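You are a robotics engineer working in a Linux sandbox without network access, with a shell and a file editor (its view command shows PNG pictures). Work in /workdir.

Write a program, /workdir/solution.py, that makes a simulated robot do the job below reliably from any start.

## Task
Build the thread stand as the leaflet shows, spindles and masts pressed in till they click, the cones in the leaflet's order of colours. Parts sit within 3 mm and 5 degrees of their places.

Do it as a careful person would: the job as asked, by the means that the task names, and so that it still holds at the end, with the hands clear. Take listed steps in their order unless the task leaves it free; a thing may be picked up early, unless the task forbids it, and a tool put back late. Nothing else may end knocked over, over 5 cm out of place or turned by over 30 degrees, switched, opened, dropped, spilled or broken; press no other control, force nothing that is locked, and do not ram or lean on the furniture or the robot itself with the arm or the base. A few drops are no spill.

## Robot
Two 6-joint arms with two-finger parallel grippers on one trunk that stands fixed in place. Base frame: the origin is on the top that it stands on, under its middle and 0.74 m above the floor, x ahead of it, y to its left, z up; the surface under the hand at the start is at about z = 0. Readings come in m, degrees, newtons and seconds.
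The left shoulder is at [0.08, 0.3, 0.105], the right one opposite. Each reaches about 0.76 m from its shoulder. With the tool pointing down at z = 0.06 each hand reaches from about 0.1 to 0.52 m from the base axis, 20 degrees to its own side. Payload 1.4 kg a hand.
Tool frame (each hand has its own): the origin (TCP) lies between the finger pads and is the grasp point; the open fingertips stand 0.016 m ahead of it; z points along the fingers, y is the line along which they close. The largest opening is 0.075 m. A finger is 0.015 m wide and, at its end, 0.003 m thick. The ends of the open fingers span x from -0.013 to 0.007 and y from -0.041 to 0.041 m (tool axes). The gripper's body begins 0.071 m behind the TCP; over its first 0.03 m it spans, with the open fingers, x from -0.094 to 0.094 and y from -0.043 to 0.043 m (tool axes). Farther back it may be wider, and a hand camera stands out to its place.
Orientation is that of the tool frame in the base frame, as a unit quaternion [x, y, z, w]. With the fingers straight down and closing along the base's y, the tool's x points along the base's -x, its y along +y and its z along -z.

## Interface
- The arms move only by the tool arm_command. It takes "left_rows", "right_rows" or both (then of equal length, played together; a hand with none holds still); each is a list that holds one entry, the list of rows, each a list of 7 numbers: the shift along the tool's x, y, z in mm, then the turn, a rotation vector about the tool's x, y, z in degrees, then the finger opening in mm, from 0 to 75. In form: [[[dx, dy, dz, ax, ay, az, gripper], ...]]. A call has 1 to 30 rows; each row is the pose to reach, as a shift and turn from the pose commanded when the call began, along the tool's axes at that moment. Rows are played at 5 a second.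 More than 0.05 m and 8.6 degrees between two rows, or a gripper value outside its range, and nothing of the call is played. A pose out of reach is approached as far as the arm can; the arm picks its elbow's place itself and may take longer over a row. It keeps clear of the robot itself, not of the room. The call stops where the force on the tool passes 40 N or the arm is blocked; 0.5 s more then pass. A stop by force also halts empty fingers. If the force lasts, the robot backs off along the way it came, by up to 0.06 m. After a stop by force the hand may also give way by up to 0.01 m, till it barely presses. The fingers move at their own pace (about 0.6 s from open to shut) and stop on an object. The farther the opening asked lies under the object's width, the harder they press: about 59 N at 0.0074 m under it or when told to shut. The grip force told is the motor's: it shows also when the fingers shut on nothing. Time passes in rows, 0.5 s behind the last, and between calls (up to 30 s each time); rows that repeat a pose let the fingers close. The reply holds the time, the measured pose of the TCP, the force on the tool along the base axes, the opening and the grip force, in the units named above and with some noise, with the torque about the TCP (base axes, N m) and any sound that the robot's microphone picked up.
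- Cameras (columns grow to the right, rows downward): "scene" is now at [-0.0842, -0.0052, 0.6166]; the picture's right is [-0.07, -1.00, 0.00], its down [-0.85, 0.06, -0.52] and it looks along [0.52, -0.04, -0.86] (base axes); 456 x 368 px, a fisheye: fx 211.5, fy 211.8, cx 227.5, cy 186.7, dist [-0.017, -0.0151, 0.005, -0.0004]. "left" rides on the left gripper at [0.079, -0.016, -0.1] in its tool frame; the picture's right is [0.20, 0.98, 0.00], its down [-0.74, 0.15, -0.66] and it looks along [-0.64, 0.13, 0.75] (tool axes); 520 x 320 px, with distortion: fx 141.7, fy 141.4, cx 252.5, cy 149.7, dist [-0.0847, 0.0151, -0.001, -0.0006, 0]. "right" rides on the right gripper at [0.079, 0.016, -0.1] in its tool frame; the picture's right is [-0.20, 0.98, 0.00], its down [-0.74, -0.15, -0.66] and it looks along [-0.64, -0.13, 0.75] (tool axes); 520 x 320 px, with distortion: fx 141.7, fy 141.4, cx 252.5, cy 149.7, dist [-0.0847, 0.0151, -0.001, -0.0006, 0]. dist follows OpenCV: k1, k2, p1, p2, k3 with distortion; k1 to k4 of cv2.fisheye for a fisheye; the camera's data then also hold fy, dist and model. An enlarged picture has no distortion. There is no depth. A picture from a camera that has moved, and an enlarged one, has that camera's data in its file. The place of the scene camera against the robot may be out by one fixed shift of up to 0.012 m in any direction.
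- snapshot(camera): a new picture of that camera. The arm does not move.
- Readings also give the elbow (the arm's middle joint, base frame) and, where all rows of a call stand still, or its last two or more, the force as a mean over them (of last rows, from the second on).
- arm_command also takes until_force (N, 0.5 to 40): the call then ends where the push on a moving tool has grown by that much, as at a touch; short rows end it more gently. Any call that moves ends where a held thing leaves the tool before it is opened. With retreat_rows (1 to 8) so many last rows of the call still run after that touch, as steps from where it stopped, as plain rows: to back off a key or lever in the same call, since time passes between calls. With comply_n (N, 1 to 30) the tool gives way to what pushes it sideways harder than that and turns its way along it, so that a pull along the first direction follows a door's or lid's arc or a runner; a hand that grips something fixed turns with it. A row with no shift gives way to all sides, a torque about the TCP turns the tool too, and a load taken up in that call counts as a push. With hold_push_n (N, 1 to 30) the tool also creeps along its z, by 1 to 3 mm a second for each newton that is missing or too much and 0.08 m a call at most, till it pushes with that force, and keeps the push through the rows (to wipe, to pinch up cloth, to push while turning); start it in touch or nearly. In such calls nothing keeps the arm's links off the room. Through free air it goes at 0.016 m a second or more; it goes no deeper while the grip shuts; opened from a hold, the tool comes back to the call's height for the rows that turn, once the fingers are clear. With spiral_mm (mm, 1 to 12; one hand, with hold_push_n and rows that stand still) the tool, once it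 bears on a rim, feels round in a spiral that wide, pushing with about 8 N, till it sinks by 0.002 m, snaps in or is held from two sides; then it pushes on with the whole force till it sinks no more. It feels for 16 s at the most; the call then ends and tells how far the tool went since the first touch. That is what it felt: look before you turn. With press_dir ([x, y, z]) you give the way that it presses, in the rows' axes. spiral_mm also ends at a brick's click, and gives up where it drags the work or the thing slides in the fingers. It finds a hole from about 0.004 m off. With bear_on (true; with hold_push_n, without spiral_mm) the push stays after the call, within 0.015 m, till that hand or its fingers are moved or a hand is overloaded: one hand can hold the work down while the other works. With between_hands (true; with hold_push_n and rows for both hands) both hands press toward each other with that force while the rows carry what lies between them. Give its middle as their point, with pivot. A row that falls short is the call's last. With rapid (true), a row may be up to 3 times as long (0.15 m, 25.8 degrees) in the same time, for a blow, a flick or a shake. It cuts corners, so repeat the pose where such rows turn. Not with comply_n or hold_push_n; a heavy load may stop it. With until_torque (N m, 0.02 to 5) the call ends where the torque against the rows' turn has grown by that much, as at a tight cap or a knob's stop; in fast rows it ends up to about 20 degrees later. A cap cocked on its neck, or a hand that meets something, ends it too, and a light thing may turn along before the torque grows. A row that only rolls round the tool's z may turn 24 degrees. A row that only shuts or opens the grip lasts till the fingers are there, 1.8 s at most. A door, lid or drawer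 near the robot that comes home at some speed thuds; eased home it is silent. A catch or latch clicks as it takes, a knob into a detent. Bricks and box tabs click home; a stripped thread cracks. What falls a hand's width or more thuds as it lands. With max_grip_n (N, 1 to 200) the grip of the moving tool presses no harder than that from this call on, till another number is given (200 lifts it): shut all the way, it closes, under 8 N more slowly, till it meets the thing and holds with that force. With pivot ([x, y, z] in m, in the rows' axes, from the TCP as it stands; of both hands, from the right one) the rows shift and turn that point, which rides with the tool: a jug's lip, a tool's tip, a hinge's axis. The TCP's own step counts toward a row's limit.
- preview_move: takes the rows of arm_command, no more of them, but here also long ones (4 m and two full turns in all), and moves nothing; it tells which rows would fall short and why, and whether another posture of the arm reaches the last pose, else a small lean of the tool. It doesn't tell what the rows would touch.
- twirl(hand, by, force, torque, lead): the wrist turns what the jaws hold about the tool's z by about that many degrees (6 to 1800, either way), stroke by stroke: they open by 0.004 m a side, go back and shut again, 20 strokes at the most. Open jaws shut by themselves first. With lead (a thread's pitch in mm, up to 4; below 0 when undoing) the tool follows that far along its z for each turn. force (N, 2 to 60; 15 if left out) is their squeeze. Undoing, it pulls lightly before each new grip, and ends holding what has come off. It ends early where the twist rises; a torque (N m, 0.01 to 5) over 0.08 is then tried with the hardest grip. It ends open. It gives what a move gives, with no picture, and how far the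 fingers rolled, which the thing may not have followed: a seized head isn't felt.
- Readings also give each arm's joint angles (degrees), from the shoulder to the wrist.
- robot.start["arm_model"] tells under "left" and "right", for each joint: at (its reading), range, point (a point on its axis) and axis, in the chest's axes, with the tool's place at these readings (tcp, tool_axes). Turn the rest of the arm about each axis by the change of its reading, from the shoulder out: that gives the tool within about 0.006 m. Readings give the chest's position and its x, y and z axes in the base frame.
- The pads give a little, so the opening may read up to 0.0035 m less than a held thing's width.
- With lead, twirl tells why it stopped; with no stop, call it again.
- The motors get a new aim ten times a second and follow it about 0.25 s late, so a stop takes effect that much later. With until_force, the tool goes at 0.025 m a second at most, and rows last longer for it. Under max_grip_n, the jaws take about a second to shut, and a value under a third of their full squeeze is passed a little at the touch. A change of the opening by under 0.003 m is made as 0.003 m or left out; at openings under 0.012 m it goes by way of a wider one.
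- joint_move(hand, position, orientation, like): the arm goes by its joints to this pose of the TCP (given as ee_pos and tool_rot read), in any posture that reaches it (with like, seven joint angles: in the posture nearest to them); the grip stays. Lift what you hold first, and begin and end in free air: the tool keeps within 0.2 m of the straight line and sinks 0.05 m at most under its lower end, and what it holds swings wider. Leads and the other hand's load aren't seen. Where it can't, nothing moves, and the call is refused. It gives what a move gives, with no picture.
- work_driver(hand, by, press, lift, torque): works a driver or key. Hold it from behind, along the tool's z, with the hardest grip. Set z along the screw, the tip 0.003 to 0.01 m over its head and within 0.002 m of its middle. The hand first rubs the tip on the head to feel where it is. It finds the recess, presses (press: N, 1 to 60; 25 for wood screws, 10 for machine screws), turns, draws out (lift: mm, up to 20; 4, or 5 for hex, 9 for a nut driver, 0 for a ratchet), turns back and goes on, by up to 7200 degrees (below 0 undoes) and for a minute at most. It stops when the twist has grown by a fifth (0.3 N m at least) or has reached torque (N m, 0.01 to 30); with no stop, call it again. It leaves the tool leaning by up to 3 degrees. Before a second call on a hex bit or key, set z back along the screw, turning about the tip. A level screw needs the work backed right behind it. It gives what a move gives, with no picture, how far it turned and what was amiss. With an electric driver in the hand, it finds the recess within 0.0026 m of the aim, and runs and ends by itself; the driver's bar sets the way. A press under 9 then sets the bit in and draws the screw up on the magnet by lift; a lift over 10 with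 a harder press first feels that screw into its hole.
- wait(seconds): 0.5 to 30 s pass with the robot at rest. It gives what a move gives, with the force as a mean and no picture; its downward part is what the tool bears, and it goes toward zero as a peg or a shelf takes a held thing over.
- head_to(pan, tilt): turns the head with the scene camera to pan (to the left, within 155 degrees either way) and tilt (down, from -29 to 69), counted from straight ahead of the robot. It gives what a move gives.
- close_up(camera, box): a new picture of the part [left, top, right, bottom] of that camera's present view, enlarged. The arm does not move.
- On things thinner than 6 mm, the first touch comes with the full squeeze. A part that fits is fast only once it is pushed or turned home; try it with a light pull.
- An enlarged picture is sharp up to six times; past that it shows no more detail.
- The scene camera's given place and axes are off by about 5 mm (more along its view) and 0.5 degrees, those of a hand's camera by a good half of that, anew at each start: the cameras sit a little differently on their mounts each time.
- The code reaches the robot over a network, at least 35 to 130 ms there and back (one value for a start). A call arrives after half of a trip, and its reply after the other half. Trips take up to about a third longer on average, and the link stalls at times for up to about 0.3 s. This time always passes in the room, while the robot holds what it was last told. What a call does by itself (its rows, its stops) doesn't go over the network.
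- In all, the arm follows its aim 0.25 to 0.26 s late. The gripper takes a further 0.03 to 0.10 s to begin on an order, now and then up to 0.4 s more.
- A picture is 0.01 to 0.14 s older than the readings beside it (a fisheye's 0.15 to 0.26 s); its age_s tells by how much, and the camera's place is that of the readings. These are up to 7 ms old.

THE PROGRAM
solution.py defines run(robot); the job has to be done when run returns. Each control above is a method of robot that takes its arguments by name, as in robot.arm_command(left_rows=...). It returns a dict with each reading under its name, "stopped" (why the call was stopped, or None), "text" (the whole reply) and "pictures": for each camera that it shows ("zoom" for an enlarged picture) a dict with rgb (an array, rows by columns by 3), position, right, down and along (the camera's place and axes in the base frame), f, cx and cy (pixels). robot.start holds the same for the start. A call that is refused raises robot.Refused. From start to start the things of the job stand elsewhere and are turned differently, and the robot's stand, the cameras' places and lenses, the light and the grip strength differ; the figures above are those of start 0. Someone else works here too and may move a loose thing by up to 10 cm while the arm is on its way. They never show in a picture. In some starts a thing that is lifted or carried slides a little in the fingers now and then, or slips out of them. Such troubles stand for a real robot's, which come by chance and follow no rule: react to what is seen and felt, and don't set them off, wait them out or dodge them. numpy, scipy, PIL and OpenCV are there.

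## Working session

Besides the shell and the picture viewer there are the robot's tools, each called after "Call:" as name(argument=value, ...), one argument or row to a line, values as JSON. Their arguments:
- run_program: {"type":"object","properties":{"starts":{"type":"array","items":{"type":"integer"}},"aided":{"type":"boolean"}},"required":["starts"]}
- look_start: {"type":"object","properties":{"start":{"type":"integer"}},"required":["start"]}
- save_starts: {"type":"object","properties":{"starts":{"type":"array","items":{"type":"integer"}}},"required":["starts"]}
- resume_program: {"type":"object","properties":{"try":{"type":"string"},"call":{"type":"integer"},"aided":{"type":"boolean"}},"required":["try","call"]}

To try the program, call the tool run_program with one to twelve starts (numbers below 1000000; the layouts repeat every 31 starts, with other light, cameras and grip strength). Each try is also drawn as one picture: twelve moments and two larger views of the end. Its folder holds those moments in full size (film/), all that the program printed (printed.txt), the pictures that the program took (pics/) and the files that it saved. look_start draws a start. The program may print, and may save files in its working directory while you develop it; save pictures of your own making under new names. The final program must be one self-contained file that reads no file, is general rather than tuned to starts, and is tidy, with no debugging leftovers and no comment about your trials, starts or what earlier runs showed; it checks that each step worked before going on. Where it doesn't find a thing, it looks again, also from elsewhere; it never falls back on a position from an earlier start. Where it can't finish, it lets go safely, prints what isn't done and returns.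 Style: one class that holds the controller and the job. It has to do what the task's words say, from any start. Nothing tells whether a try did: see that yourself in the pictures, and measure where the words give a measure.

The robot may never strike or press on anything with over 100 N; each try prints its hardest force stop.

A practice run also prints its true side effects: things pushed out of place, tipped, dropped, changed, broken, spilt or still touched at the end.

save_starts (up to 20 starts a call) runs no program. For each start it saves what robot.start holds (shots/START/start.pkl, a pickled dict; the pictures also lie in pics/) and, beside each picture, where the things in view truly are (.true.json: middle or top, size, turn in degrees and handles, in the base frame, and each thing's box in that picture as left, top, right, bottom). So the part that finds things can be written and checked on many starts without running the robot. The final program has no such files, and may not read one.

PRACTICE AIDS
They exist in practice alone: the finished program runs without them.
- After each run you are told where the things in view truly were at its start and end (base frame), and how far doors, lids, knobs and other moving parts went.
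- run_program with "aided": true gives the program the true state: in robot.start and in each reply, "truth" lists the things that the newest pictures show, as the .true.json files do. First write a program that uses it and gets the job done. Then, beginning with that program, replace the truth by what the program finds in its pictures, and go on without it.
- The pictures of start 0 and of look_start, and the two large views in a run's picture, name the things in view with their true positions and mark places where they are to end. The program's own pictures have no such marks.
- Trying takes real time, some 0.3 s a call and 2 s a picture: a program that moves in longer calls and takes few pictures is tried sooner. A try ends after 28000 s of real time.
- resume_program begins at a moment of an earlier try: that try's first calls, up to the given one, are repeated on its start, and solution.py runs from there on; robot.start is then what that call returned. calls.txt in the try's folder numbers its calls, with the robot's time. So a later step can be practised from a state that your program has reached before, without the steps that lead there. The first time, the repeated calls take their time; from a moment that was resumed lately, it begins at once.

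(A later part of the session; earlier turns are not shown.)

Call:
run_program(
  starts=[190,196,217,218,219,220,221,228,231,233,235,236],
)

```text
start 190: the program ran to its end; ended at 1065 s after 841 calls; force stops 0; side effects: none; picture: runs/026_start190/film.png
truly, at the start (base frame, m): stand base middle [0.358, -0.1, 0.018], turned -90.0 degrees; cone holder middle [0.458, 0.062, 0.031], turned 177.0 degrees; machine cone middle [0.476, 0.233, 0.054], turned 156.0 degrees; cone holder middle [0.48, -0.027, 0.031], turned 0.0 degrees; machine cone middle [0.295, 0.212, 0.054], turned 50.0 degrees; cone holder middle [0.459, -0.239, 0.031], turned 42.0 degrees; machine cone middle [0.114, 0.092, 0.019], turned 92.0 degrees; cone holder middle [0.457, -0.115, 0.031], turned 150.0 degrees; machine cone middle [0.218, 0.208, 0.054], turned -173.0 degrees; machine cone middle [0.385, 0.247, 0.054], turned -37.0 degrees; guide bar middle [0.177, -0.17, 0.006], turned 90.0 degrees; spindle middle [0.244, -0.35, 0.071], turned 0.0 degrees; spindle middle [0.286, -0.35, 0.071], turned 0.0 degrees; spindle middle [0.328, -0.35, 0.071], turned 0.0 degrees; spindle middle [0.37, -0.35, 0.071], turned 0.0 degrees; mast middle [0.453, -0.344, 0.104], turned 1.0 degrees
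truly, at the end (base frame, m): stand base middle [0.359, -0.1, 0.018], turned -90.0 degrees; cone holder middle [0.369, 0.016, 0.055], turned 126.0 degrees; machine cone middle [0.369, 0.017, 0.082], turned 95.0 degrees; cone holder middle [0.369, -0.042, 0.055], turned 17.0 degrees; machine cone middle [0.369, -0.041, 0.082], turned -10.0 degrees; cone holder middle [0.367, -0.158, 0.055], turned 102.0 degrees; machine cone middle [0.367, -0.101, 0.082], turned -169.0 degrees; cone holder middle [0.367, -0.1, 0.055], turned -150.0 degrees; machine cone middle [0.368, -0.158, 0.082], turned 166.0 degrees; cone holder middle [0.367, -0.216, 0.055], turned -25.0 degrees; machine cone middle [0.367, -0.216, 0.082], turned -48.0 degrees; guide bar middle [0.368, -0.1, 0.17], turned 90.0 degrees; mast middle [0.368, 0.055, 0.098], turned 50.0 degrees; mast middle [0.368, -0.255, 0.098], turned 50.0 degrees; pink banded cone middle [0.065, 0.605, 0.048], turned 0.0 degrees; orange banded cone middle [0.065, 0.527, 0.048], turned 70.0 degrees
the stand is built

start 196: the program ran to its end; ended at 1216 s after 947 calls; force stops 0; side effects: none; picture: runs/026_start196/film.png
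truly, at the start (base frame, m): stand base middle [0.358, -0.1, 0.018], turned -90.0 degrees; cone holder middle [0.48, 0.046, 0.031], turned 0.0 degrees; machine cone middle [0.128, 0.161, 0.019], turned 90.0 degrees; cone holder middle [0.47, -0.216, 0.031], turned 34.0 degrees; machine cone middle [0.423, 0.222, 0.054], turned -117.0 degrees; cone holder middle [0.478, -0.066, 0.031], turned -17.0 degrees; machine cone middle [0.226, 0.132, 0.054], turned 166.0 degrees; cone holder middle [0.445, -0.416, 0.031], turned 179.0 degrees; machine cone middle [0.335, 0.135, 0.054], turned 150.0 degrees; cone holder middle [0.57, -0.373, 0.031], turned 95.0 degrees; machine cone middle [0.501, 0.166, 0.054], turned -113.0 degrees; guide bar middle [0.245, -0.1, 0.024], turned -90.0 degrees; spindle middle [0.244, -0.35, 0.071], turned 0.0 degrees; spindle middle [0.286, -0.35, 0.071], turned 0.0 degrees; spindle middle [0.328, -0.35, 0.071], turned 0.0 degrees; mast middle [0.45, -0.346, 0.104], turned 0.0 degrees
truly, at the end (base frame, m): stand base middle [0.358, -0.1, 0.018], turned -90.0 degrees; cone holder middle [0.368, 0.017, 0.055], turned -47.0 degrees; machine cone middle [0.367, 0.016, 0.082], turned -158.0 degrees; cone holder middle [0.367, -0.1, 0.055], turned 83.0 degrees; machine cone middle [0.367, -0.041, 0.082], turned -167.0 degrees; cone holder middle [0.367, -0.042, 0.055], turned 3.0 degrees; machine cone middle [0.367, -0.1, 0.082], turned -70.0 degrees; cone holder middle [0.368, -0.158, 0.055], turned -91.0 degrees; machine cone middle [0.368, -0.157, 0.082], turned 139.0 degrees; cone holder middle [0.369, -0.216, 0.055], turned 94.0 degrees; machine cone middle [0.369, -0.216, 0.082], turned -94.0 degrees; guide bar middle [0.368, -0.101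, 0.17], turned -90.0 degrees; mast middle [0.368, 0.054, 0.098], turned 60.0 degrees; mast middle [0.368, -0.256, 0.098], turned 50.0 degrees; pink banded cone middle [0.065, 0.605, 0.048], turned 0.0 degrees; orange banded cone middle [0.065, 0.527, 0.048], turned 70.0 degrees
the stand is built

start 217: the program ran to its end; ended at 1366 s after 1507 calls; force stops 0; side effects: none; picture: runs/026_start217/film.png
truly, at the start (base frame, m): stand base middle [0.362, -0.108, 0.018], turned -90.0 degrees; cone holder middle [0.479, 0.061, 0.031], turned 14.0 degrees; machine cone middle [0.205, 0.073, 0.054], turned 69.0 degrees; cone holder middle [0.483, -0.034, 0.031], turned 0.0 degrees; machine cone middle [0.354, 0.225, 0.054], turned 32.0 degrees; cone holder middle [0.177, -0.208, 0.028], turned -135.0 degrees; machine cone middle [0.208, 0.205, 0.054], turned 154.0 degrees; cone holder middle [0.496, -0.106, 0.031], turned 115.0 degrees; machine cone middle [0.338, 0.127, 0.054], turned 150.0 degrees; cone holder middle [0.468, -0.217, 0.031], turned -156.0 degrees; machine cone middle [0.461, 0.208, 0.054], turned 71.0 degrees; guide bar middle [0.285, -0.067, 0.017], turned -90.0 degrees; spindle middle [0.248, -0.358, 0.071], turned 0.0 degrees; spindle middle [0.29, -0.358, 0.071], turned 0.0 degrees; spindle middle [0.332, -0.358, 0.071], turned 0.0 degrees; mast middle [0.463, -0.356, 0.104], turned 1.0 degrees
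truly, at the end (base frame, m): stand base middle [0.362, -0.108, 0.018], turned -90.0 degrees; cone holder middle [0.371, -0.049, 0.055], turned -56.0 degrees; machine cone middle [0.37, 0.009, 0.082], turned 59.0 degrees; cone holder middle [0.372, -0.108, 0.055], turned 19.0 degrees; machine cone middle [0.37, -0.049, 0.082], turned -28.0 degrees; cone holder middle [0.372, -0.224, 0.055], turned -97.0 degrees; machine cone middle [0.372, -0.109, 0.082], turned 134.0 degrees; cone holder middle [0.371, 0.008, 0.055], turned 146.0 degrees; machine cone middle [0.372, -0.166, 0.082], turned 160.0 degrees; cone holder middle [0.372, -0.166, 0.055], turned -121.0 degrees; machine cone middle [0.373, -0.224, 0.082], turned 71.0 degrees; guide bar middle [0.463, -0.087, 0.128], turned 124.0 degrees; mast middle [0.376, 0.042, 0.098], turned 48.0 degrees; mast middle [0.373, -0.264, 0.098], turned 52.0 degrees; pink banded cone middle [0.065, 0.605, 0.048], turned 0.0 degrees; orange banded cone middle [0.065, 0.527, 0.048], turned 70.0 degrees
giving up: call cap
not done: the guide bar

start 218: the program ran to its end; ended at 1089 s after 877 calls; force stops 0; side effects: none; picture: runs/026_start218/film.png
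truly, at the start (base frame, m): stand base middle [0.359, -0.103, 0.018], turned -90.0 degrees; cone holder middle [0.178, -0.055, 0.029], turned -167.0 degrees; machine cone middle [0.461, -0.018, 0.054], turned -134.0 degrees; cone holder middle [0.522, 0.152, 0.031], turned 133.0 degrees; machine cone middle [0.463, 0.229, 0.054], turned 151.0 degrees; cone holder middle [0.48, -0.103, 0.031], turned 0.0 degrees; machine cone middle [0.121, 0.082, 0.019], turned -100.0 degrees; cone holder middle [0.53, -0.423, 0.031], turned 108.0 degrees; machine cone middle [0.233, 0.231, 0.054], turned -10.0 degrees; cone holder middle [0.365, -0.429, 0.031], turned -158.0 degrees; machine cone middle [0.38, 0.176, 0.054], turned 114.0 degrees; guide bar middle [0.245, -0.103, 0.024], turned -90.0 degrees; spindle middle [0.244, -0.353, 0.071], turned 0.0 degrees; spindle middle [0.286, -0.353, 0.071], turned 0.0 degrees; spindle middle [0.328, -0.353, 0.071], turned 0.0 degrees; mast middle [0.454, -0.353, 0.104], turned 0.0 degrees
truly, at the end (base frame, m): stand base middle [0.359, -0.103, 0.018], turned -90.0 degrees; cone holder middle [0.369, -0.161, 0.055], turned -168.0 degrees; machine cone middle [0.368, 0.012, 0.082], turned -164.0 degrees; cone holder middle [0.369, 0.012, 0.055], turned 31.0 degrees; machine cone middle [0.37, -0.044, 0.082], turned 91.0 degrees; cone holder middle [0.369, -0.045, 0.055], turned 0.0 degrees; machine cone middle [0.368, -0.103, 0.082], turned 143.0 degrees; cone holder middle [0.368, -0.219, 0.055], turned 176.0 degrees; machine cone middle [0.369, -0.162, 0.082], turned -30.0 degrees; cone holder middle [0.369, -0.103, 0.055], turned -58.0 degrees; machine cone middle [0.369, -0.219, 0.082], turned 103.0 degrees; guide bar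 middle [0.367, -0.103, 0.17], turned -90.0 degrees; mast middle [0.368, 0.052, 0.098], turned 39.0 degrees; mast middle [0.368, -0.258, 0.098], turned 50.0 degrees; pink banded cone middle [0.065, 0.605, 0.048], turned 0.0 degrees; orange banded cone middle [0.065, 0.527, 0.048], turned 70.0 degrees
the stand is built

start 219: the program ran to its end; ended at 911 s after 782 calls; force stops 0; side effects: none; picture: runs/026_start219/film.png
truly, at the start (base frame, m): stand base middle [0.35, -0.106, 0.018], turned -90.0 degrees; cone holder middle [0.468, 0.103, 0.031], turned -18.0 degrees; machine cone middle [0.477, 0.202, 0.054], turned -5.0 degrees; cone holder middle [0.474, 0.038, 0.031], turned -167.0 degrees; machine cone middle [0.235, 0.21, 0.054], turned -122.0 degrees; cone holder middle [0.471, -0.105, 0.031], turned 0.0 degrees; machine cone middle [0.197, 0.133, 0.054], turned -8.0 degrees; cone holder middle [0.47, -0.032, 0.031], turned 174.0 degrees; machine cone middle [0.314, 0.124, 0.054], turned -95.0 degrees; cone holder middle [0.414, -0.446, 0.031], turned -75.0 degrees; machine cone middle [0.381, 0.189, 0.054], turned 112.0 degrees; guide bar middle [0.203, -0.078, 0.017], turned 112.0 degrees; spindle middle [0.236, -0.357, 0.071], turned 0.0 degrees; spindle middle [0.278, -0.357, 0.071], turned 0.0 degrees; spindle middle [0.32, -0.356, 0.071], turned 0.0 degrees; mast middle [0.446, -0.356, 0.104], turned 0.0 degrees
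truly, at the end (base frame, m): stand base middle [0.35, -0.106, 0.018], turned -90.0 degrees; cone holder middle [0.358, 0.01, 0.055], turned -67.0 degrees; machine cone middle [0.359, 0.01, 0.082], turned -64.0 degrees; cone holder middle [0.36, -0.106, 0.055], turned -157.0 degrees; machine cone middle [0.36, -0.047, 0.082], turned 154.0 degrees; cone holder middle [0.359, -0.165, 0.055], turned 30.0 degrees; machine cone middle [0.36, -0.105, 0.082], turned -17.0 degrees; cone holder middle [0.359, -0.048, 0.055], turned 145.0 degrees; machine cone middle [0.359, -0.164, 0.082], turned -94.0 degrees; cone holder middle [0.36, -0.222, 0.055], turned 25.0 degrees; machine cone middle [0.36, -0.222, 0.082], turned 94.0 degrees; guide bar middle [0.359, -0.107, 0.17], turned 90.0 degrees; mast middle [0.358, 0.049, 0.098], turned 40.0 degrees; mast middle [0.359, -0.261, 0.098], turned 51.0 degrees; pink banded cone middle [0.065, 0.605, 0.048], turned 0.0 degrees; orange banded cone middle [0.065, 0.527, 0.048], turned 70.0 degrees
the stand is built

start 220: the program ran to its end; ended at 1042 s after 822 calls; force stops 0; side effects: none; picture: runs/026_start220/film.png
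truly, at the start (base frame, m): stand base middle [0.358, -0.1, 0.018], turned -90.0 degrees; cone holder middle [0.483, 0.105, 0.031], turned 113.0 degrees; machine cone middle [0.314, 0.125, 0.054], turned -115.0 degrees; cone holder middle [0.174, 0.003, 0.029], turned -173.0 degrees; machine cone middle [0.269, 0.212, 0.054], turned -101.0 degrees; cone holder middle [0.47, -0.137, 0.031], turned -33.0 degrees; machine cone middle [0.118, 0.137, 0.019], turned -89.0 degrees; cone holder middle [0.478, -0.271, 0.031], turned 148.0 degrees; machine cone middle [0.476, 0.233, 0.054], turned 152.0 degrees; cone holder middle [0.452, -0.436, 0.031], turned -176.0 degrees; machine cone middle [0.341, 0.194, 0.054], turned -165.0 degrees; guide bar middle [0.262, -0.101, 0.024], turned -86.0 degrees; spindle middle [0.244, -0.35, 0.071], turned 0.0 degrees; spindle middle [0.286, -0.35, 0.071], turned 0.0 degrees; spindle middle [0.328, -0.35, 0.071], turned 0.0 degrees; spindle middle [0.37, -0.35, 0.071], turned 0.0 degrees
truly, at the end (base frame, m): stand base middle [0.358, -0.1, 0.018], turned -90.0 degrees; cone holder middle [0.368, 0.016, 0.055], turned 64.0 degrees; machine cone middle [0.367, 0.017, 0.082], turned -154.0 degrees; cone holder middle [0.367, -0.216, 0.055], turned -173.0 degrees; machine cone middle [0.368, -0.041, 0.082], turned 170.0 degrees; cone holder middle [0.368, -0.1, 0.055], turned -13.0 degrees; machine cone middle [0.367, -0.1, 0.082], turned 13.0 degrees; cone holder middle [0.368, -0.042, 0.055], turned -131.0 degrees; machine cone middle [0.367, -0.157, 0.082], turned 92.0 degrees; cone holder middle [0.368, -0.157, 0.055], turned -79.0 degrees; machine cone middle [0.367, -0.217, 0.082], turned -173.0 degrees; guide bar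 middle [0.368, -0.1, 0.17], turned -90.0 degrees; mast middle [0.368, 0.055, 0.098], turned 37.0 degrees; mast middle [0.368, -0.255, 0.098], turned 60.0 degrees; pink banded cone middle [0.065, 0.605, 0.048], turned 0.0 degrees; orange banded cone middle [0.065, 0.527, 0.048], turned 70.0 degrees
the stand is built

start 221: the program ran to its end; ended at 1064 s after 871 calls; force stops 0; side effects: none; picture: runs/026_start221/film.png
truly, at the start (base frame, m): stand base middle [0.358, -0.1, 0.018], turned -90.0 degrees; cone holder middle [0.458, 0.062, 0.031], turned 177.0 degrees; machine cone middle [0.476, 0.233, 0.054], turned 156.0 degrees; cone holder middle [0.48, -0.027, 0.031], turned 0.0 degrees; machine cone middle [0.295, 0.212, 0.054], turned 50.0 degrees; cone holder middle [0.459, -0.239, 0.031], turned 42.0 degrees; machine cone middle [0.114, 0.092, 0.019], turned 92.0 degrees; cone holder middle [0.457, -0.115, 0.031], turned 150.0 degrees; machine cone middle [0.218, 0.208, 0.054], turned -173.0 degrees; cone holder middle [0.566, -0.399, 0.031], turned -44.0 degrees; machine cone middle [0.385, 0.247, 0.054], turned -37.0 degrees; guide bar middle [0.177, -0.17, 0.006], turned 90.0 degrees; spindle middle [0.244, -0.35, 0.071], turned 0.0 degrees; spindle middle [0.286, -0.35, 0.071], turned 0.0 degrees; spindle middle [0.328, -0.35, 0.071], turned 0.0 degrees; spindle middle [0.37, -0.35, 0.071], turned 0.0 degrees
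truly, at the end (base frame, m): stand base middle [0.359, -0.1, 0.018], turned -90.0 degrees; cone holder middle [0.368, 0.017, 0.055], turned 127.0 degrees; machine cone middle [0.368, 0.017, 0.082], turned 96.0 degrees; cone holder middle [0.368, -0.1, 0.055], turned 19.0 degrees; machine cone middle [0.368, -0.042, 0.082], turned -25.0 degrees; cone holder middle [0.368, -0.217, 0.055], turned 71.0 degrees; machine cone middle [0.367, -0.1, 0.082], turned -156.0 degrees; cone holder middle [0.368, -0.042, 0.055], turned 140.0 degrees; machine cone middle [0.367, -0.158, 0.082], turned 168.0 degrees; cone holder middle [0.368, -0.159, 0.055], turned 5.0 degrees; machine cone middle [0.367, -0.217, 0.082], turned -47.0 degrees; guide bar middle [0.367, -0.099, 0.17], turned 90.0 degrees; mast middle [0.368, 0.055, 0.098], turned 40.0 degrees; mast middle [0.368, -0.255, 0.098], turned 50.0 degrees; pink banded cone middle [0.065, 0.605, 0.048], turned 0.0 degrees; orange banded cone middle [0.065, 0.527, 0.048], turned 70.0 degrees
the stand is built

start 228: the program ran to its end; ended at 943 s after 805 calls; force stops 0; side effects: none; picture: runs/026_start228/film.png
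truly, at the start (base frame, m): stand base middle [0.339, 0.1, 0.018], turned -87.0 degrees; cone holder middle [0.454, 0.251, 0.031], turned 3.0 degrees; machine cone middle [0.385, 0.337, 0.054], turned 3.0 degrees; cone holder middle [0.464, 0.192, 0.031], turned -167.0 degrees; machine cone middle [0.319, 0.334, 0.054], turned -73.0 degrees; cone holder middle [0.442, 0.046, 0.031], turned 82.0 degrees; cone holder middle [0.446, -0.026, 0.031], turned 130.0 degrees; machine cone middle [0.46, 0.393, 0.054], turned 57.0 degrees; cone holder middle [0.551, -0.217, 0.031], turned -101.0 degrees; machine cone middle [0.34, 0.442, 0.054], turned 172.0 degrees; guide bar middle [0.161, 0.088, 0.017], turned -118.0 degrees; spindle middle [0.32, -0.151, 0.071], turned 3.0 degrees; spindle middle [0.362, -0.15, 0.071], turned 3.0 degrees; spindle middle [0.404, -0.148, 0.071], turned 3.0 degrees; mast middle [0.446, -0.146, 0.104], turned 3.0 degrees; mast middle [0.488, -0.144, 0.104], turned 3.0 degrees
truly, at the end (base frame, m): stand base middle [0.339, 0.1, 0.018], turned -87.0 degrees; cone holder middle [0.348, 0.101, 0.055], turned -64.0 degrees; machine cone middle [0.341, 0.216, 0.082], turned -54.0 degrees; cone holder middle [0.343, 0.216, 0.055], turned 156.0 degrees; machine cone middle [0.345, 0.159, 0.082], turned -140.0 degrees; cone holder middle [0.346, 0.159, 0.055], turned 65.0 degrees; machine cone middle [0.348, 0.102, 0.082], turned 164.0 degrees; cone holder middle [0.351, 0.043, 0.055], turned 113.0 degrees; machine cone middle [0.351, 0.044, 0.082], turned -20.0 degrees; cone holder middle [0.353, -0.016, 0.055], turned -19.0 degrees; machine cone middle [0.353, -0.015, 0.082], turned 65.0 degrees; guide bar middle [0.348, 0.1, 0.17],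 turned -87.0 degrees; mast middle [0.341, 0.255, 0.098], turned 13.0 degrees; mast middle [0.355, -0.055, 0.098], turned 72.0 degrees; orange banded cone middle [0.065, 0.727, 0.048], turned 70.0 degrees; pink banded cone middle [0.065, 0.805, 0.048], turned 0.0 degrees
the stand is built

start 231: the program ran to its end; ended at 1097 s after 880 calls; force stops 0; side effects: none; picture: runs/026_start231/film.png
truly, at the start (base frame, m): stand base middle [0.339, -0.106, 0.018], turned -88.0 degrees; cone holder middle [0.481, 0.166, 0.031], turned 155.0 degrees; machine cone middle [0.47, -0.104, 0.054], turned -69.0 degrees; cone holder middle [0.26, 0.212, 0.031], turned 2.0 degrees; machine cone middle [0.084, 0.102, 0.019], turned 91.0 degrees; cone holder middle [0.44, 0.048, 0.031], turned -177.0 degrees; machine cone middle [0.191, 0.228, 0.054], turned -91.0 degrees; cone holder middle [0.508, -0.435, 0.031], turned -109.0 degrees; machine cone middle [0.274, 0.123, 0.054], turned 46.0 degrees; cone holder middle [0.401, -0.424, 0.031], turned 175.0 degrees; machine cone middle [0.34, 0.313, 0.019], turned 167.0 degrees; guide bar middle [0.223, -0.122, 0.024], turned -90.0 degrees; spindle middle [0.232, -0.359, 0.071], turned 2.0 degrees; spindle middle [0.274, -0.358, 0.071], turned 2.0 degrees; spindle middle [0.316, -0.357, 0.071], turned 2.0 degrees; spindle middle [0.358, -0.356, 0.071], turned 2.0 degrees
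truly, at the end (base frame, m): stand base middle [0.339, -0.106, 0.018], turned -88.0 degrees; cone holder middle [0.347, -0.047, 0.055], turned 95.0 degrees; machine cone middle [0.345, 0.01, 0.082], turned -18.0 degrees; cone holder middle [0.352, -0.222, 0.055], turned -47.0 degrees; machine cone middle [0.346, -0.048, 0.082], turned -179.0 degrees; cone holder middle [0.346, 0.01, 0.055], turned 131.0 degrees; machine cone middle [0.348, -0.107, 0.082], turned -109.0 degrees; cone holder middle [0.35, -0.164, 0.055], turned -49.0 degrees; machine cone middle [0.35, -0.165, 0.082], turned 58.0 degrees; cone holder middle [0.348, -0.106, 0.055], turned -74.0 degrees; machine cone middle [0.351, -0.222, 0.082], turned 62.0 degrees; guide bar middle [0.348, -0.107, 0.17], turned -88.0 degrees; mast middle [0.344, 0.048, 0.098], turned 53.0 degrees; mast middle [0.353, -0.262, 0.098], turned 52.0 degrees; pink banded cone middle [0.065, 0.605, 0.048], turned 0.0 degrees; orange banded cone middle [0.065, 0.527, 0.048], turned 70.0 degrees
the stand is built

start 233: the program ran to its end; ended at 1629 s after 1505 calls; force stops 0; side effects: none; picture: runs/026_start233/film.png
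truly, at the start (base frame, m): stand base middle [0.344, -0.114, 0.018], turned -91.0 degrees; cone holder middle [0.433, 0.249, 0.029], turned 111.0 degrees; machine cone middle [0.189, 0.202, 0.054], turned -110.0 degrees; cone holder middle [0.466, -0.042, 0.031], turned -1.0 degrees; machine cone middle [0.342, 0.303, 0.019], turned 178.0 degrees; cone holder middle [0.465, -0.115, 0.031], turned -1.0 degrees; machine cone middle [0.109, 0.105, 0.019], turned -104.0 degrees; cone holder middle [0.458, -0.232, 0.031], turned 167.0 degrees; machine cone middle [0.321, 0.132, 0.054], turned 140.0 degrees; cone holder middle [0.556, -0.375, 0.031], turned 33.0 degrees; machine cone middle [0.471, 0.138, 0.054], turned -84.0 degrees; guide bar middle [0.23, -0.113, 0.024], turned -91.0 degrees; spindle middle [0.227, -0.363, 0.071], turned -1.0 degrees; spindle middle [0.269, -0.364, 0.071], turned -1.0 degrees; spindle middle [0.311, -0.364, 0.071], turned -1.0 degrees; mast middle [0.437, -0.365, 0.104], turned -1.0 degrees
truly, at the end (base frame, m): stand base middle [0.344, -0.114, 0.018], turned -91.0 degrees; cone holder middle [0.353, -0.172, 0.055], turned 34.0 degrees; machine cone middle [0.353, 0.003, 0.082], turned -110.0 degrees; cone holder middle [0.354, -0.056, 0.055], turned 12.0 degrees; machine cone middle [0.354, -0.055, 0.082], turned 91.0 degrees; cone holder middle [0.353, -0.115, 0.055], turned 29.0 degrees; machine cone middle [0.353, -0.114, 0.082], turned 32.0 degrees; cone holder middle [0.354, 0.002, 0.055], turned -154.0 degrees; machine cone middle [0.352, -0.173, 0.082], turned 132.0 degrees; cone holder middle [0.352, -0.231, 0.055], turned 126.0 degrees; machine cone middle [0.352, -0.232, 0.082], turned -75.0 degrees; guide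 bar middle [0.383, -0.111, 0.141], turned -100.0 degrees; mast middle [0.358, 0.038, 0.098], turned 44.0 degrees; mast middle [0.354, -0.265, 0.098], turned 42.0 degrees; pink banded cone middle [0.065, 0.605, 0.048], turned 0.0 degrees; orange banded cone middle [0.065, 0.527, 0.048], turned 70.0 degrees
giving up: call cap
not done: the guide bar

start 235: the program ran to its end; ended at 1167 s after 913 calls; force stops 0; side effects: none; picture: runs/026_start235/film.png
truly, at the start (base frame, m): stand base middle [0.358, -0.1, 0.018], turned -90.0 degrees; cone holder middle [0.448, 0.139, 0.031], turned 154.0 degrees; machine cone middle [0.529, 0.148, 0.054], turned -177.0 degrees; cone holder middle [0.48, -0.027, 0.031], turned 0.0 degrees; machine cone middle [0.119, 0.161, 0.019], turned 83.0 degrees; cone holder middle [0.48, -0.1, 0.031], turned 0.0 degrees; machine cone middle [0.45, 0.056, 0.054], turned 90.0 degrees; cone holder middle [0.498, -0.418, 0.031], turned 10.0 degrees; machine cone middle [0.351, 0.226, 0.054], turned 174.0 degrees; cone holder middle [0.478, -0.188, 0.031], turned -147.0 degrees; machine cone middle [0.12, 0.115, 0.019], turned -78.0 degrees; guide bar middle [0.245, -0.1, 0.024], turned -90.0 degrees; spindle middle [0.244, -0.35, 0.071], turned 0.0 degrees; spindle middle [0.286, -0.35, 0.071], turned 0.0 degrees; spindle middle [0.328, -0.35, 0.071], turned 0.0 degrees; spindle middle [0.37, -0.35, 0.071], turned 0.0 degrees
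truly, at the end (base frame, m): stand base middle [0.358, -0.1, 0.018], turned -90.0 degrees; cone holder middle [0.368, 0.016, 0.055], turned 78.0 degrees; machine cone middle [0.368, 0.016, 0.082], turned 133.0 degrees; cone holder middle [0.368, -0.042, 0.055], turned 13.0 degrees; machine cone middle [0.367, -0.041, 0.082], turned -134.0 degrees; cone holder middle [0.368, -0.1, 0.055], turned 30.0 degrees; machine cone middle [0.368, -0.1, 0.082], turned 135.0 degrees; cone holder middle [0.369, -0.158, 0.055], turned 101.0 degrees; machine cone middle [0.369, -0.159, 0.082], turned 163.0 degrees; cone holder middle [0.368, -0.216, 0.055], turned -70.0 degrees; machine cone middle [0.369, -0.215, 0.082], turned -78.0 degrees; guide bar middle [0.367, -0.1, 0.171], turned -90.0 degrees; mast middle [0.368, 0.055, 0.098], turned 51.0 degrees; mast middle [0.367, -0.255, 0.099], turned 61.0 degrees; pink banded cone middle [0.065, 0.605, 0.048], turned 0.0 degrees; orange banded cone middle [0.065, 0.527, 0.048], turned 70.0 degrees
the stand is built

start 236: the program ran to its end; ended at 1068 s after 900 calls; force stops 0; side effects: none; picture: runs/026_start236/film.png
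truly, at the start (base frame, m): stand base middle [0.352, -0.138, 0.018], turned -92.0 degrees; cone holder middle [0.477, 0.004, 0.031], turned -2.0 degrees; machine cone middle [0.414, 0.095, 0.054], turned -2.0 degrees; cone holder middle [0.481, 0.079, 0.031], turned 135.0 degrees; machine cone middle [0.273, 0.105, 0.054], turned -100.0 degrees; cone holder middle [0.48, -0.077, 0.031], turned -34.0 degrees; machine cone middle [0.469, 0.166, 0.054], turned -89.0 degrees; cone holder middle [0.448, -0.165, 0.031], turned -88.0 degrees; machine cone middle [0.198, 0.096, 0.054], turned -9.0 degrees; cone holder middle [0.449, -0.293, 0.031], turned -164.0 degrees; machine cone middle [0.158, 0.258, 0.019], turned -154.0 degrees; guide bar middle [0.192, -0.155, 0.012], turned -86.0 degrees; spindle middle [0.231, -0.385, 0.071], turned -2.0 degrees; spindle middle [0.273, -0.386, 0.071], turned -2.0 degrees; spindle middle [0.315, -0.387, 0.071], turned -2.0 degrees; mast middle [0.438, -0.384, 0.104], turned -1.0 degrees
truly, at the end (base frame, m): stand base middle [0.352, -0.138, 0.018], turned -92.0 degrees; cone holder middle [0.362, -0.08, 0.055], turned 3.0 degrees; machine cone middle [0.365, -0.022, 0.082], turned -40.0 degrees; cone holder middle [0.358, -0.254, 0.055], turned 91.0 degrees; machine cone middle [0.362, -0.08, 0.082], turned -92.0 degrees; cone holder middle [0.359, -0.196, 0.055], turned -6.0 degrees; machine cone middle [0.362, -0.139, 0.082], turned -82.0 degrees; cone holder middle [0.365, -0.023, 0.055], turned -31.0 degrees; machine cone middle [0.358, -0.196, 0.082], turned -10.0 degrees; cone holder middle [0.361, -0.139, 0.055], turned -96.0 degrees; machine cone middle [0.358, -0.254, 0.082], turned 131.0 degrees; guide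 bar middle [0.36, -0.138, 0.17], turned -92.0 degrees; mast middle [0.365, 0.017, 0.098], turned 59.0 degrees; mast middle [0.357, -0.294, 0.099], turned 48.0 degrees; pink banded cone middle [0.065, 0.555, 0.048], turned 0.0 degrees; orange banded cone middle [0.065, 0.477, 0.048], turned 70.0 degrees
the stand is built
```

```bash
cd /workdir; for s in 217 233; do echo "== $s"; grep -E "=== +(mast|bar)|PRINT|TEXT" runs/026_start$s/log.txt | awk '$1>500' | cut -c1-210; done; for s in 190 196 218 219 220 221 228 231 235 236; do echo $s; grep PRINT runs/026_start$s/log.txt | cut -c1-130 | grep -v "is built"; done
```

```text
== 217
 641 ===  mast steel -> mast 1 0s cost 3.1 right [ 454. -350. 104.] lean 4 grip 30/135 | take 0.1 p[ 457. -349. 155.] hd -2 tilt 27 open 35 | put 1.5 p[365. 54. 149.] hd 40 tilt 30
 715    TEXT ['heard: snap'] w 0.0626 0.01
 723 ===  mast steel -> mast 2 0s cost 1.6 right [ 491. -351. 104.] lean 0 grip 25/135 | take 0.0 p[ 491. -352. 155.] hd 0 tilt 25 open 35 | put 0.5 p[ 364. -256. 149.] hd 40 tilt 25
 755    TEXT ['heard: snap'] w 0.0626 0.01
 767 ===  bar navy -> the guide bar 6s cost 13.7 right [276. -14. 22.] lean 93 grip 90/6 | take 4.1 p[276. -72. 32.] hd -1 tilt 3 open 21 | put 4.1 p[355. -43. 170.] hd -0 tilt 90
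 968 PRINT trying again: the guide bar does not go in
1173 PRINT trying again: the guide bar does not go in
1193 ===  bar navy -> the guide bar 4s cost 11.3 left [141. -97. 14.] lean 91 grip 90/6 | take 0.5 p[141. -39. 20.] hd 64 tilt 2 open 36 | put 5.5 p[ 359. -159. 170.] hd -0 tilt 90
1500 PRINT giving up: call cap
1502    TEXT ['stopped in row 1 (left hand): the arm was blocked (hand on something outside); the commanded pose is now the measured one'] w 0.0364 0.0376
1502 PRINT trying again: the left arm stopped: stopped in row 1 (left hand): the arm was blocked (hand on something outside); the commanded pose is now the measured one
1507 PRINT not done: the guide bar
== 233
 502    TEXT ['heard: snap'] w 0.0751 0.0046
 868    TEXT ['stopped in row 14 (left hand): the held thing left the tool; the commanded pose is now the measured one'] w 0.0035 0.0612
 868 PRINT trying again: the left arm stopped: stopped in row 14 (left hand): the held thing left the tool; the commanded pose is now the measured one
 946 ===  mast steel -> mast 1 0s cost 2.6 right [ 440. -364. 104.] lean 0 grip 25/135 | take 0.0 p[ 440. -364. 155.] hd -10 tilt 25 open 35 | put 1.6 p[357. 42. 149.] hd 40 tilt 25
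1016    TEXT ['heard: snap'] w 0.0597 0.0096
1024 ===  mast steel -> mast 2 0s cost 1.7 right [ 500. -376. 90.] lean 0 grip 25/135 | take 0.0 p[ 500. -375. 141.] hd -10 tilt 25 open 35 | put 0.6 p[ 355. -268. 149.] hd 40 tilt 25
1027 PRINT trying again: a mast is not where it was
1129 PRINT looking again: there is no way to take a mast
1179 ===  mast steel -> mast 2 0s cost 1.7 right [ 500. -375. 90.] lean 0 grip 25/135 | take 0.0 p[ 500. -375. 141.] hd -10 tilt 25 open 35 | put 0.6 p[ 355. -268. 149.] hd 40 tilt 25
1182 PRINT trying again: a mast is not where it was
1301 PRINT looking again: there is no way to take a mast
1309 ===  mast steel -> mast 2 0s cost 1.4 right [ 479. -362. 104.] lean 2 grip 20/135 | take 0.0 p[ 477. -361. 155.] hd -12 tilt 22 open 35 | put 0.7 p[ 355. -268. 149.] hd 40 tilt 20
1451    TEXT ['heard: snap'] w 0.0597 0.0099
1463 ===  bar navy -> the guide bar 1s cost 6.6 left [ 238. -111. 15.] lean 0 grip 40/14 | take 1.5 p[239. -47. 22.] hd -90 tilt 40 open 46 | put 0.7 p[356. -48. 178.] hd -90 tilt 40
1500 PRINT giving up: call cap
1505 PRINT not done: the guide bar
190
 766 PRINT trying again: the left arm stopped: stopped in row 6 (left hand): the held thing left the tool; the commanded pose is n
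196
 473 PRINT looking again: there is no way to take a holder
 554 PRINT trying again: the right arm stopped: stopped in row 7 (right hand): the held thing left the tool; the commanded pose is
 894 PRINT trying again: the left arm stopped: stopped in row 5 (left hand): the held thing left the tool; the commanded pose is n
218
219
220
221
 343 PRINT trying again: a holder is not where it was
228
231
235
 363 PRINT trying again: a holder is not where it was
 648 PRINT trying again: the right arm stopped: stopped in row 5 (right hand): the held thing left the tool; the commanded pose is
236
```

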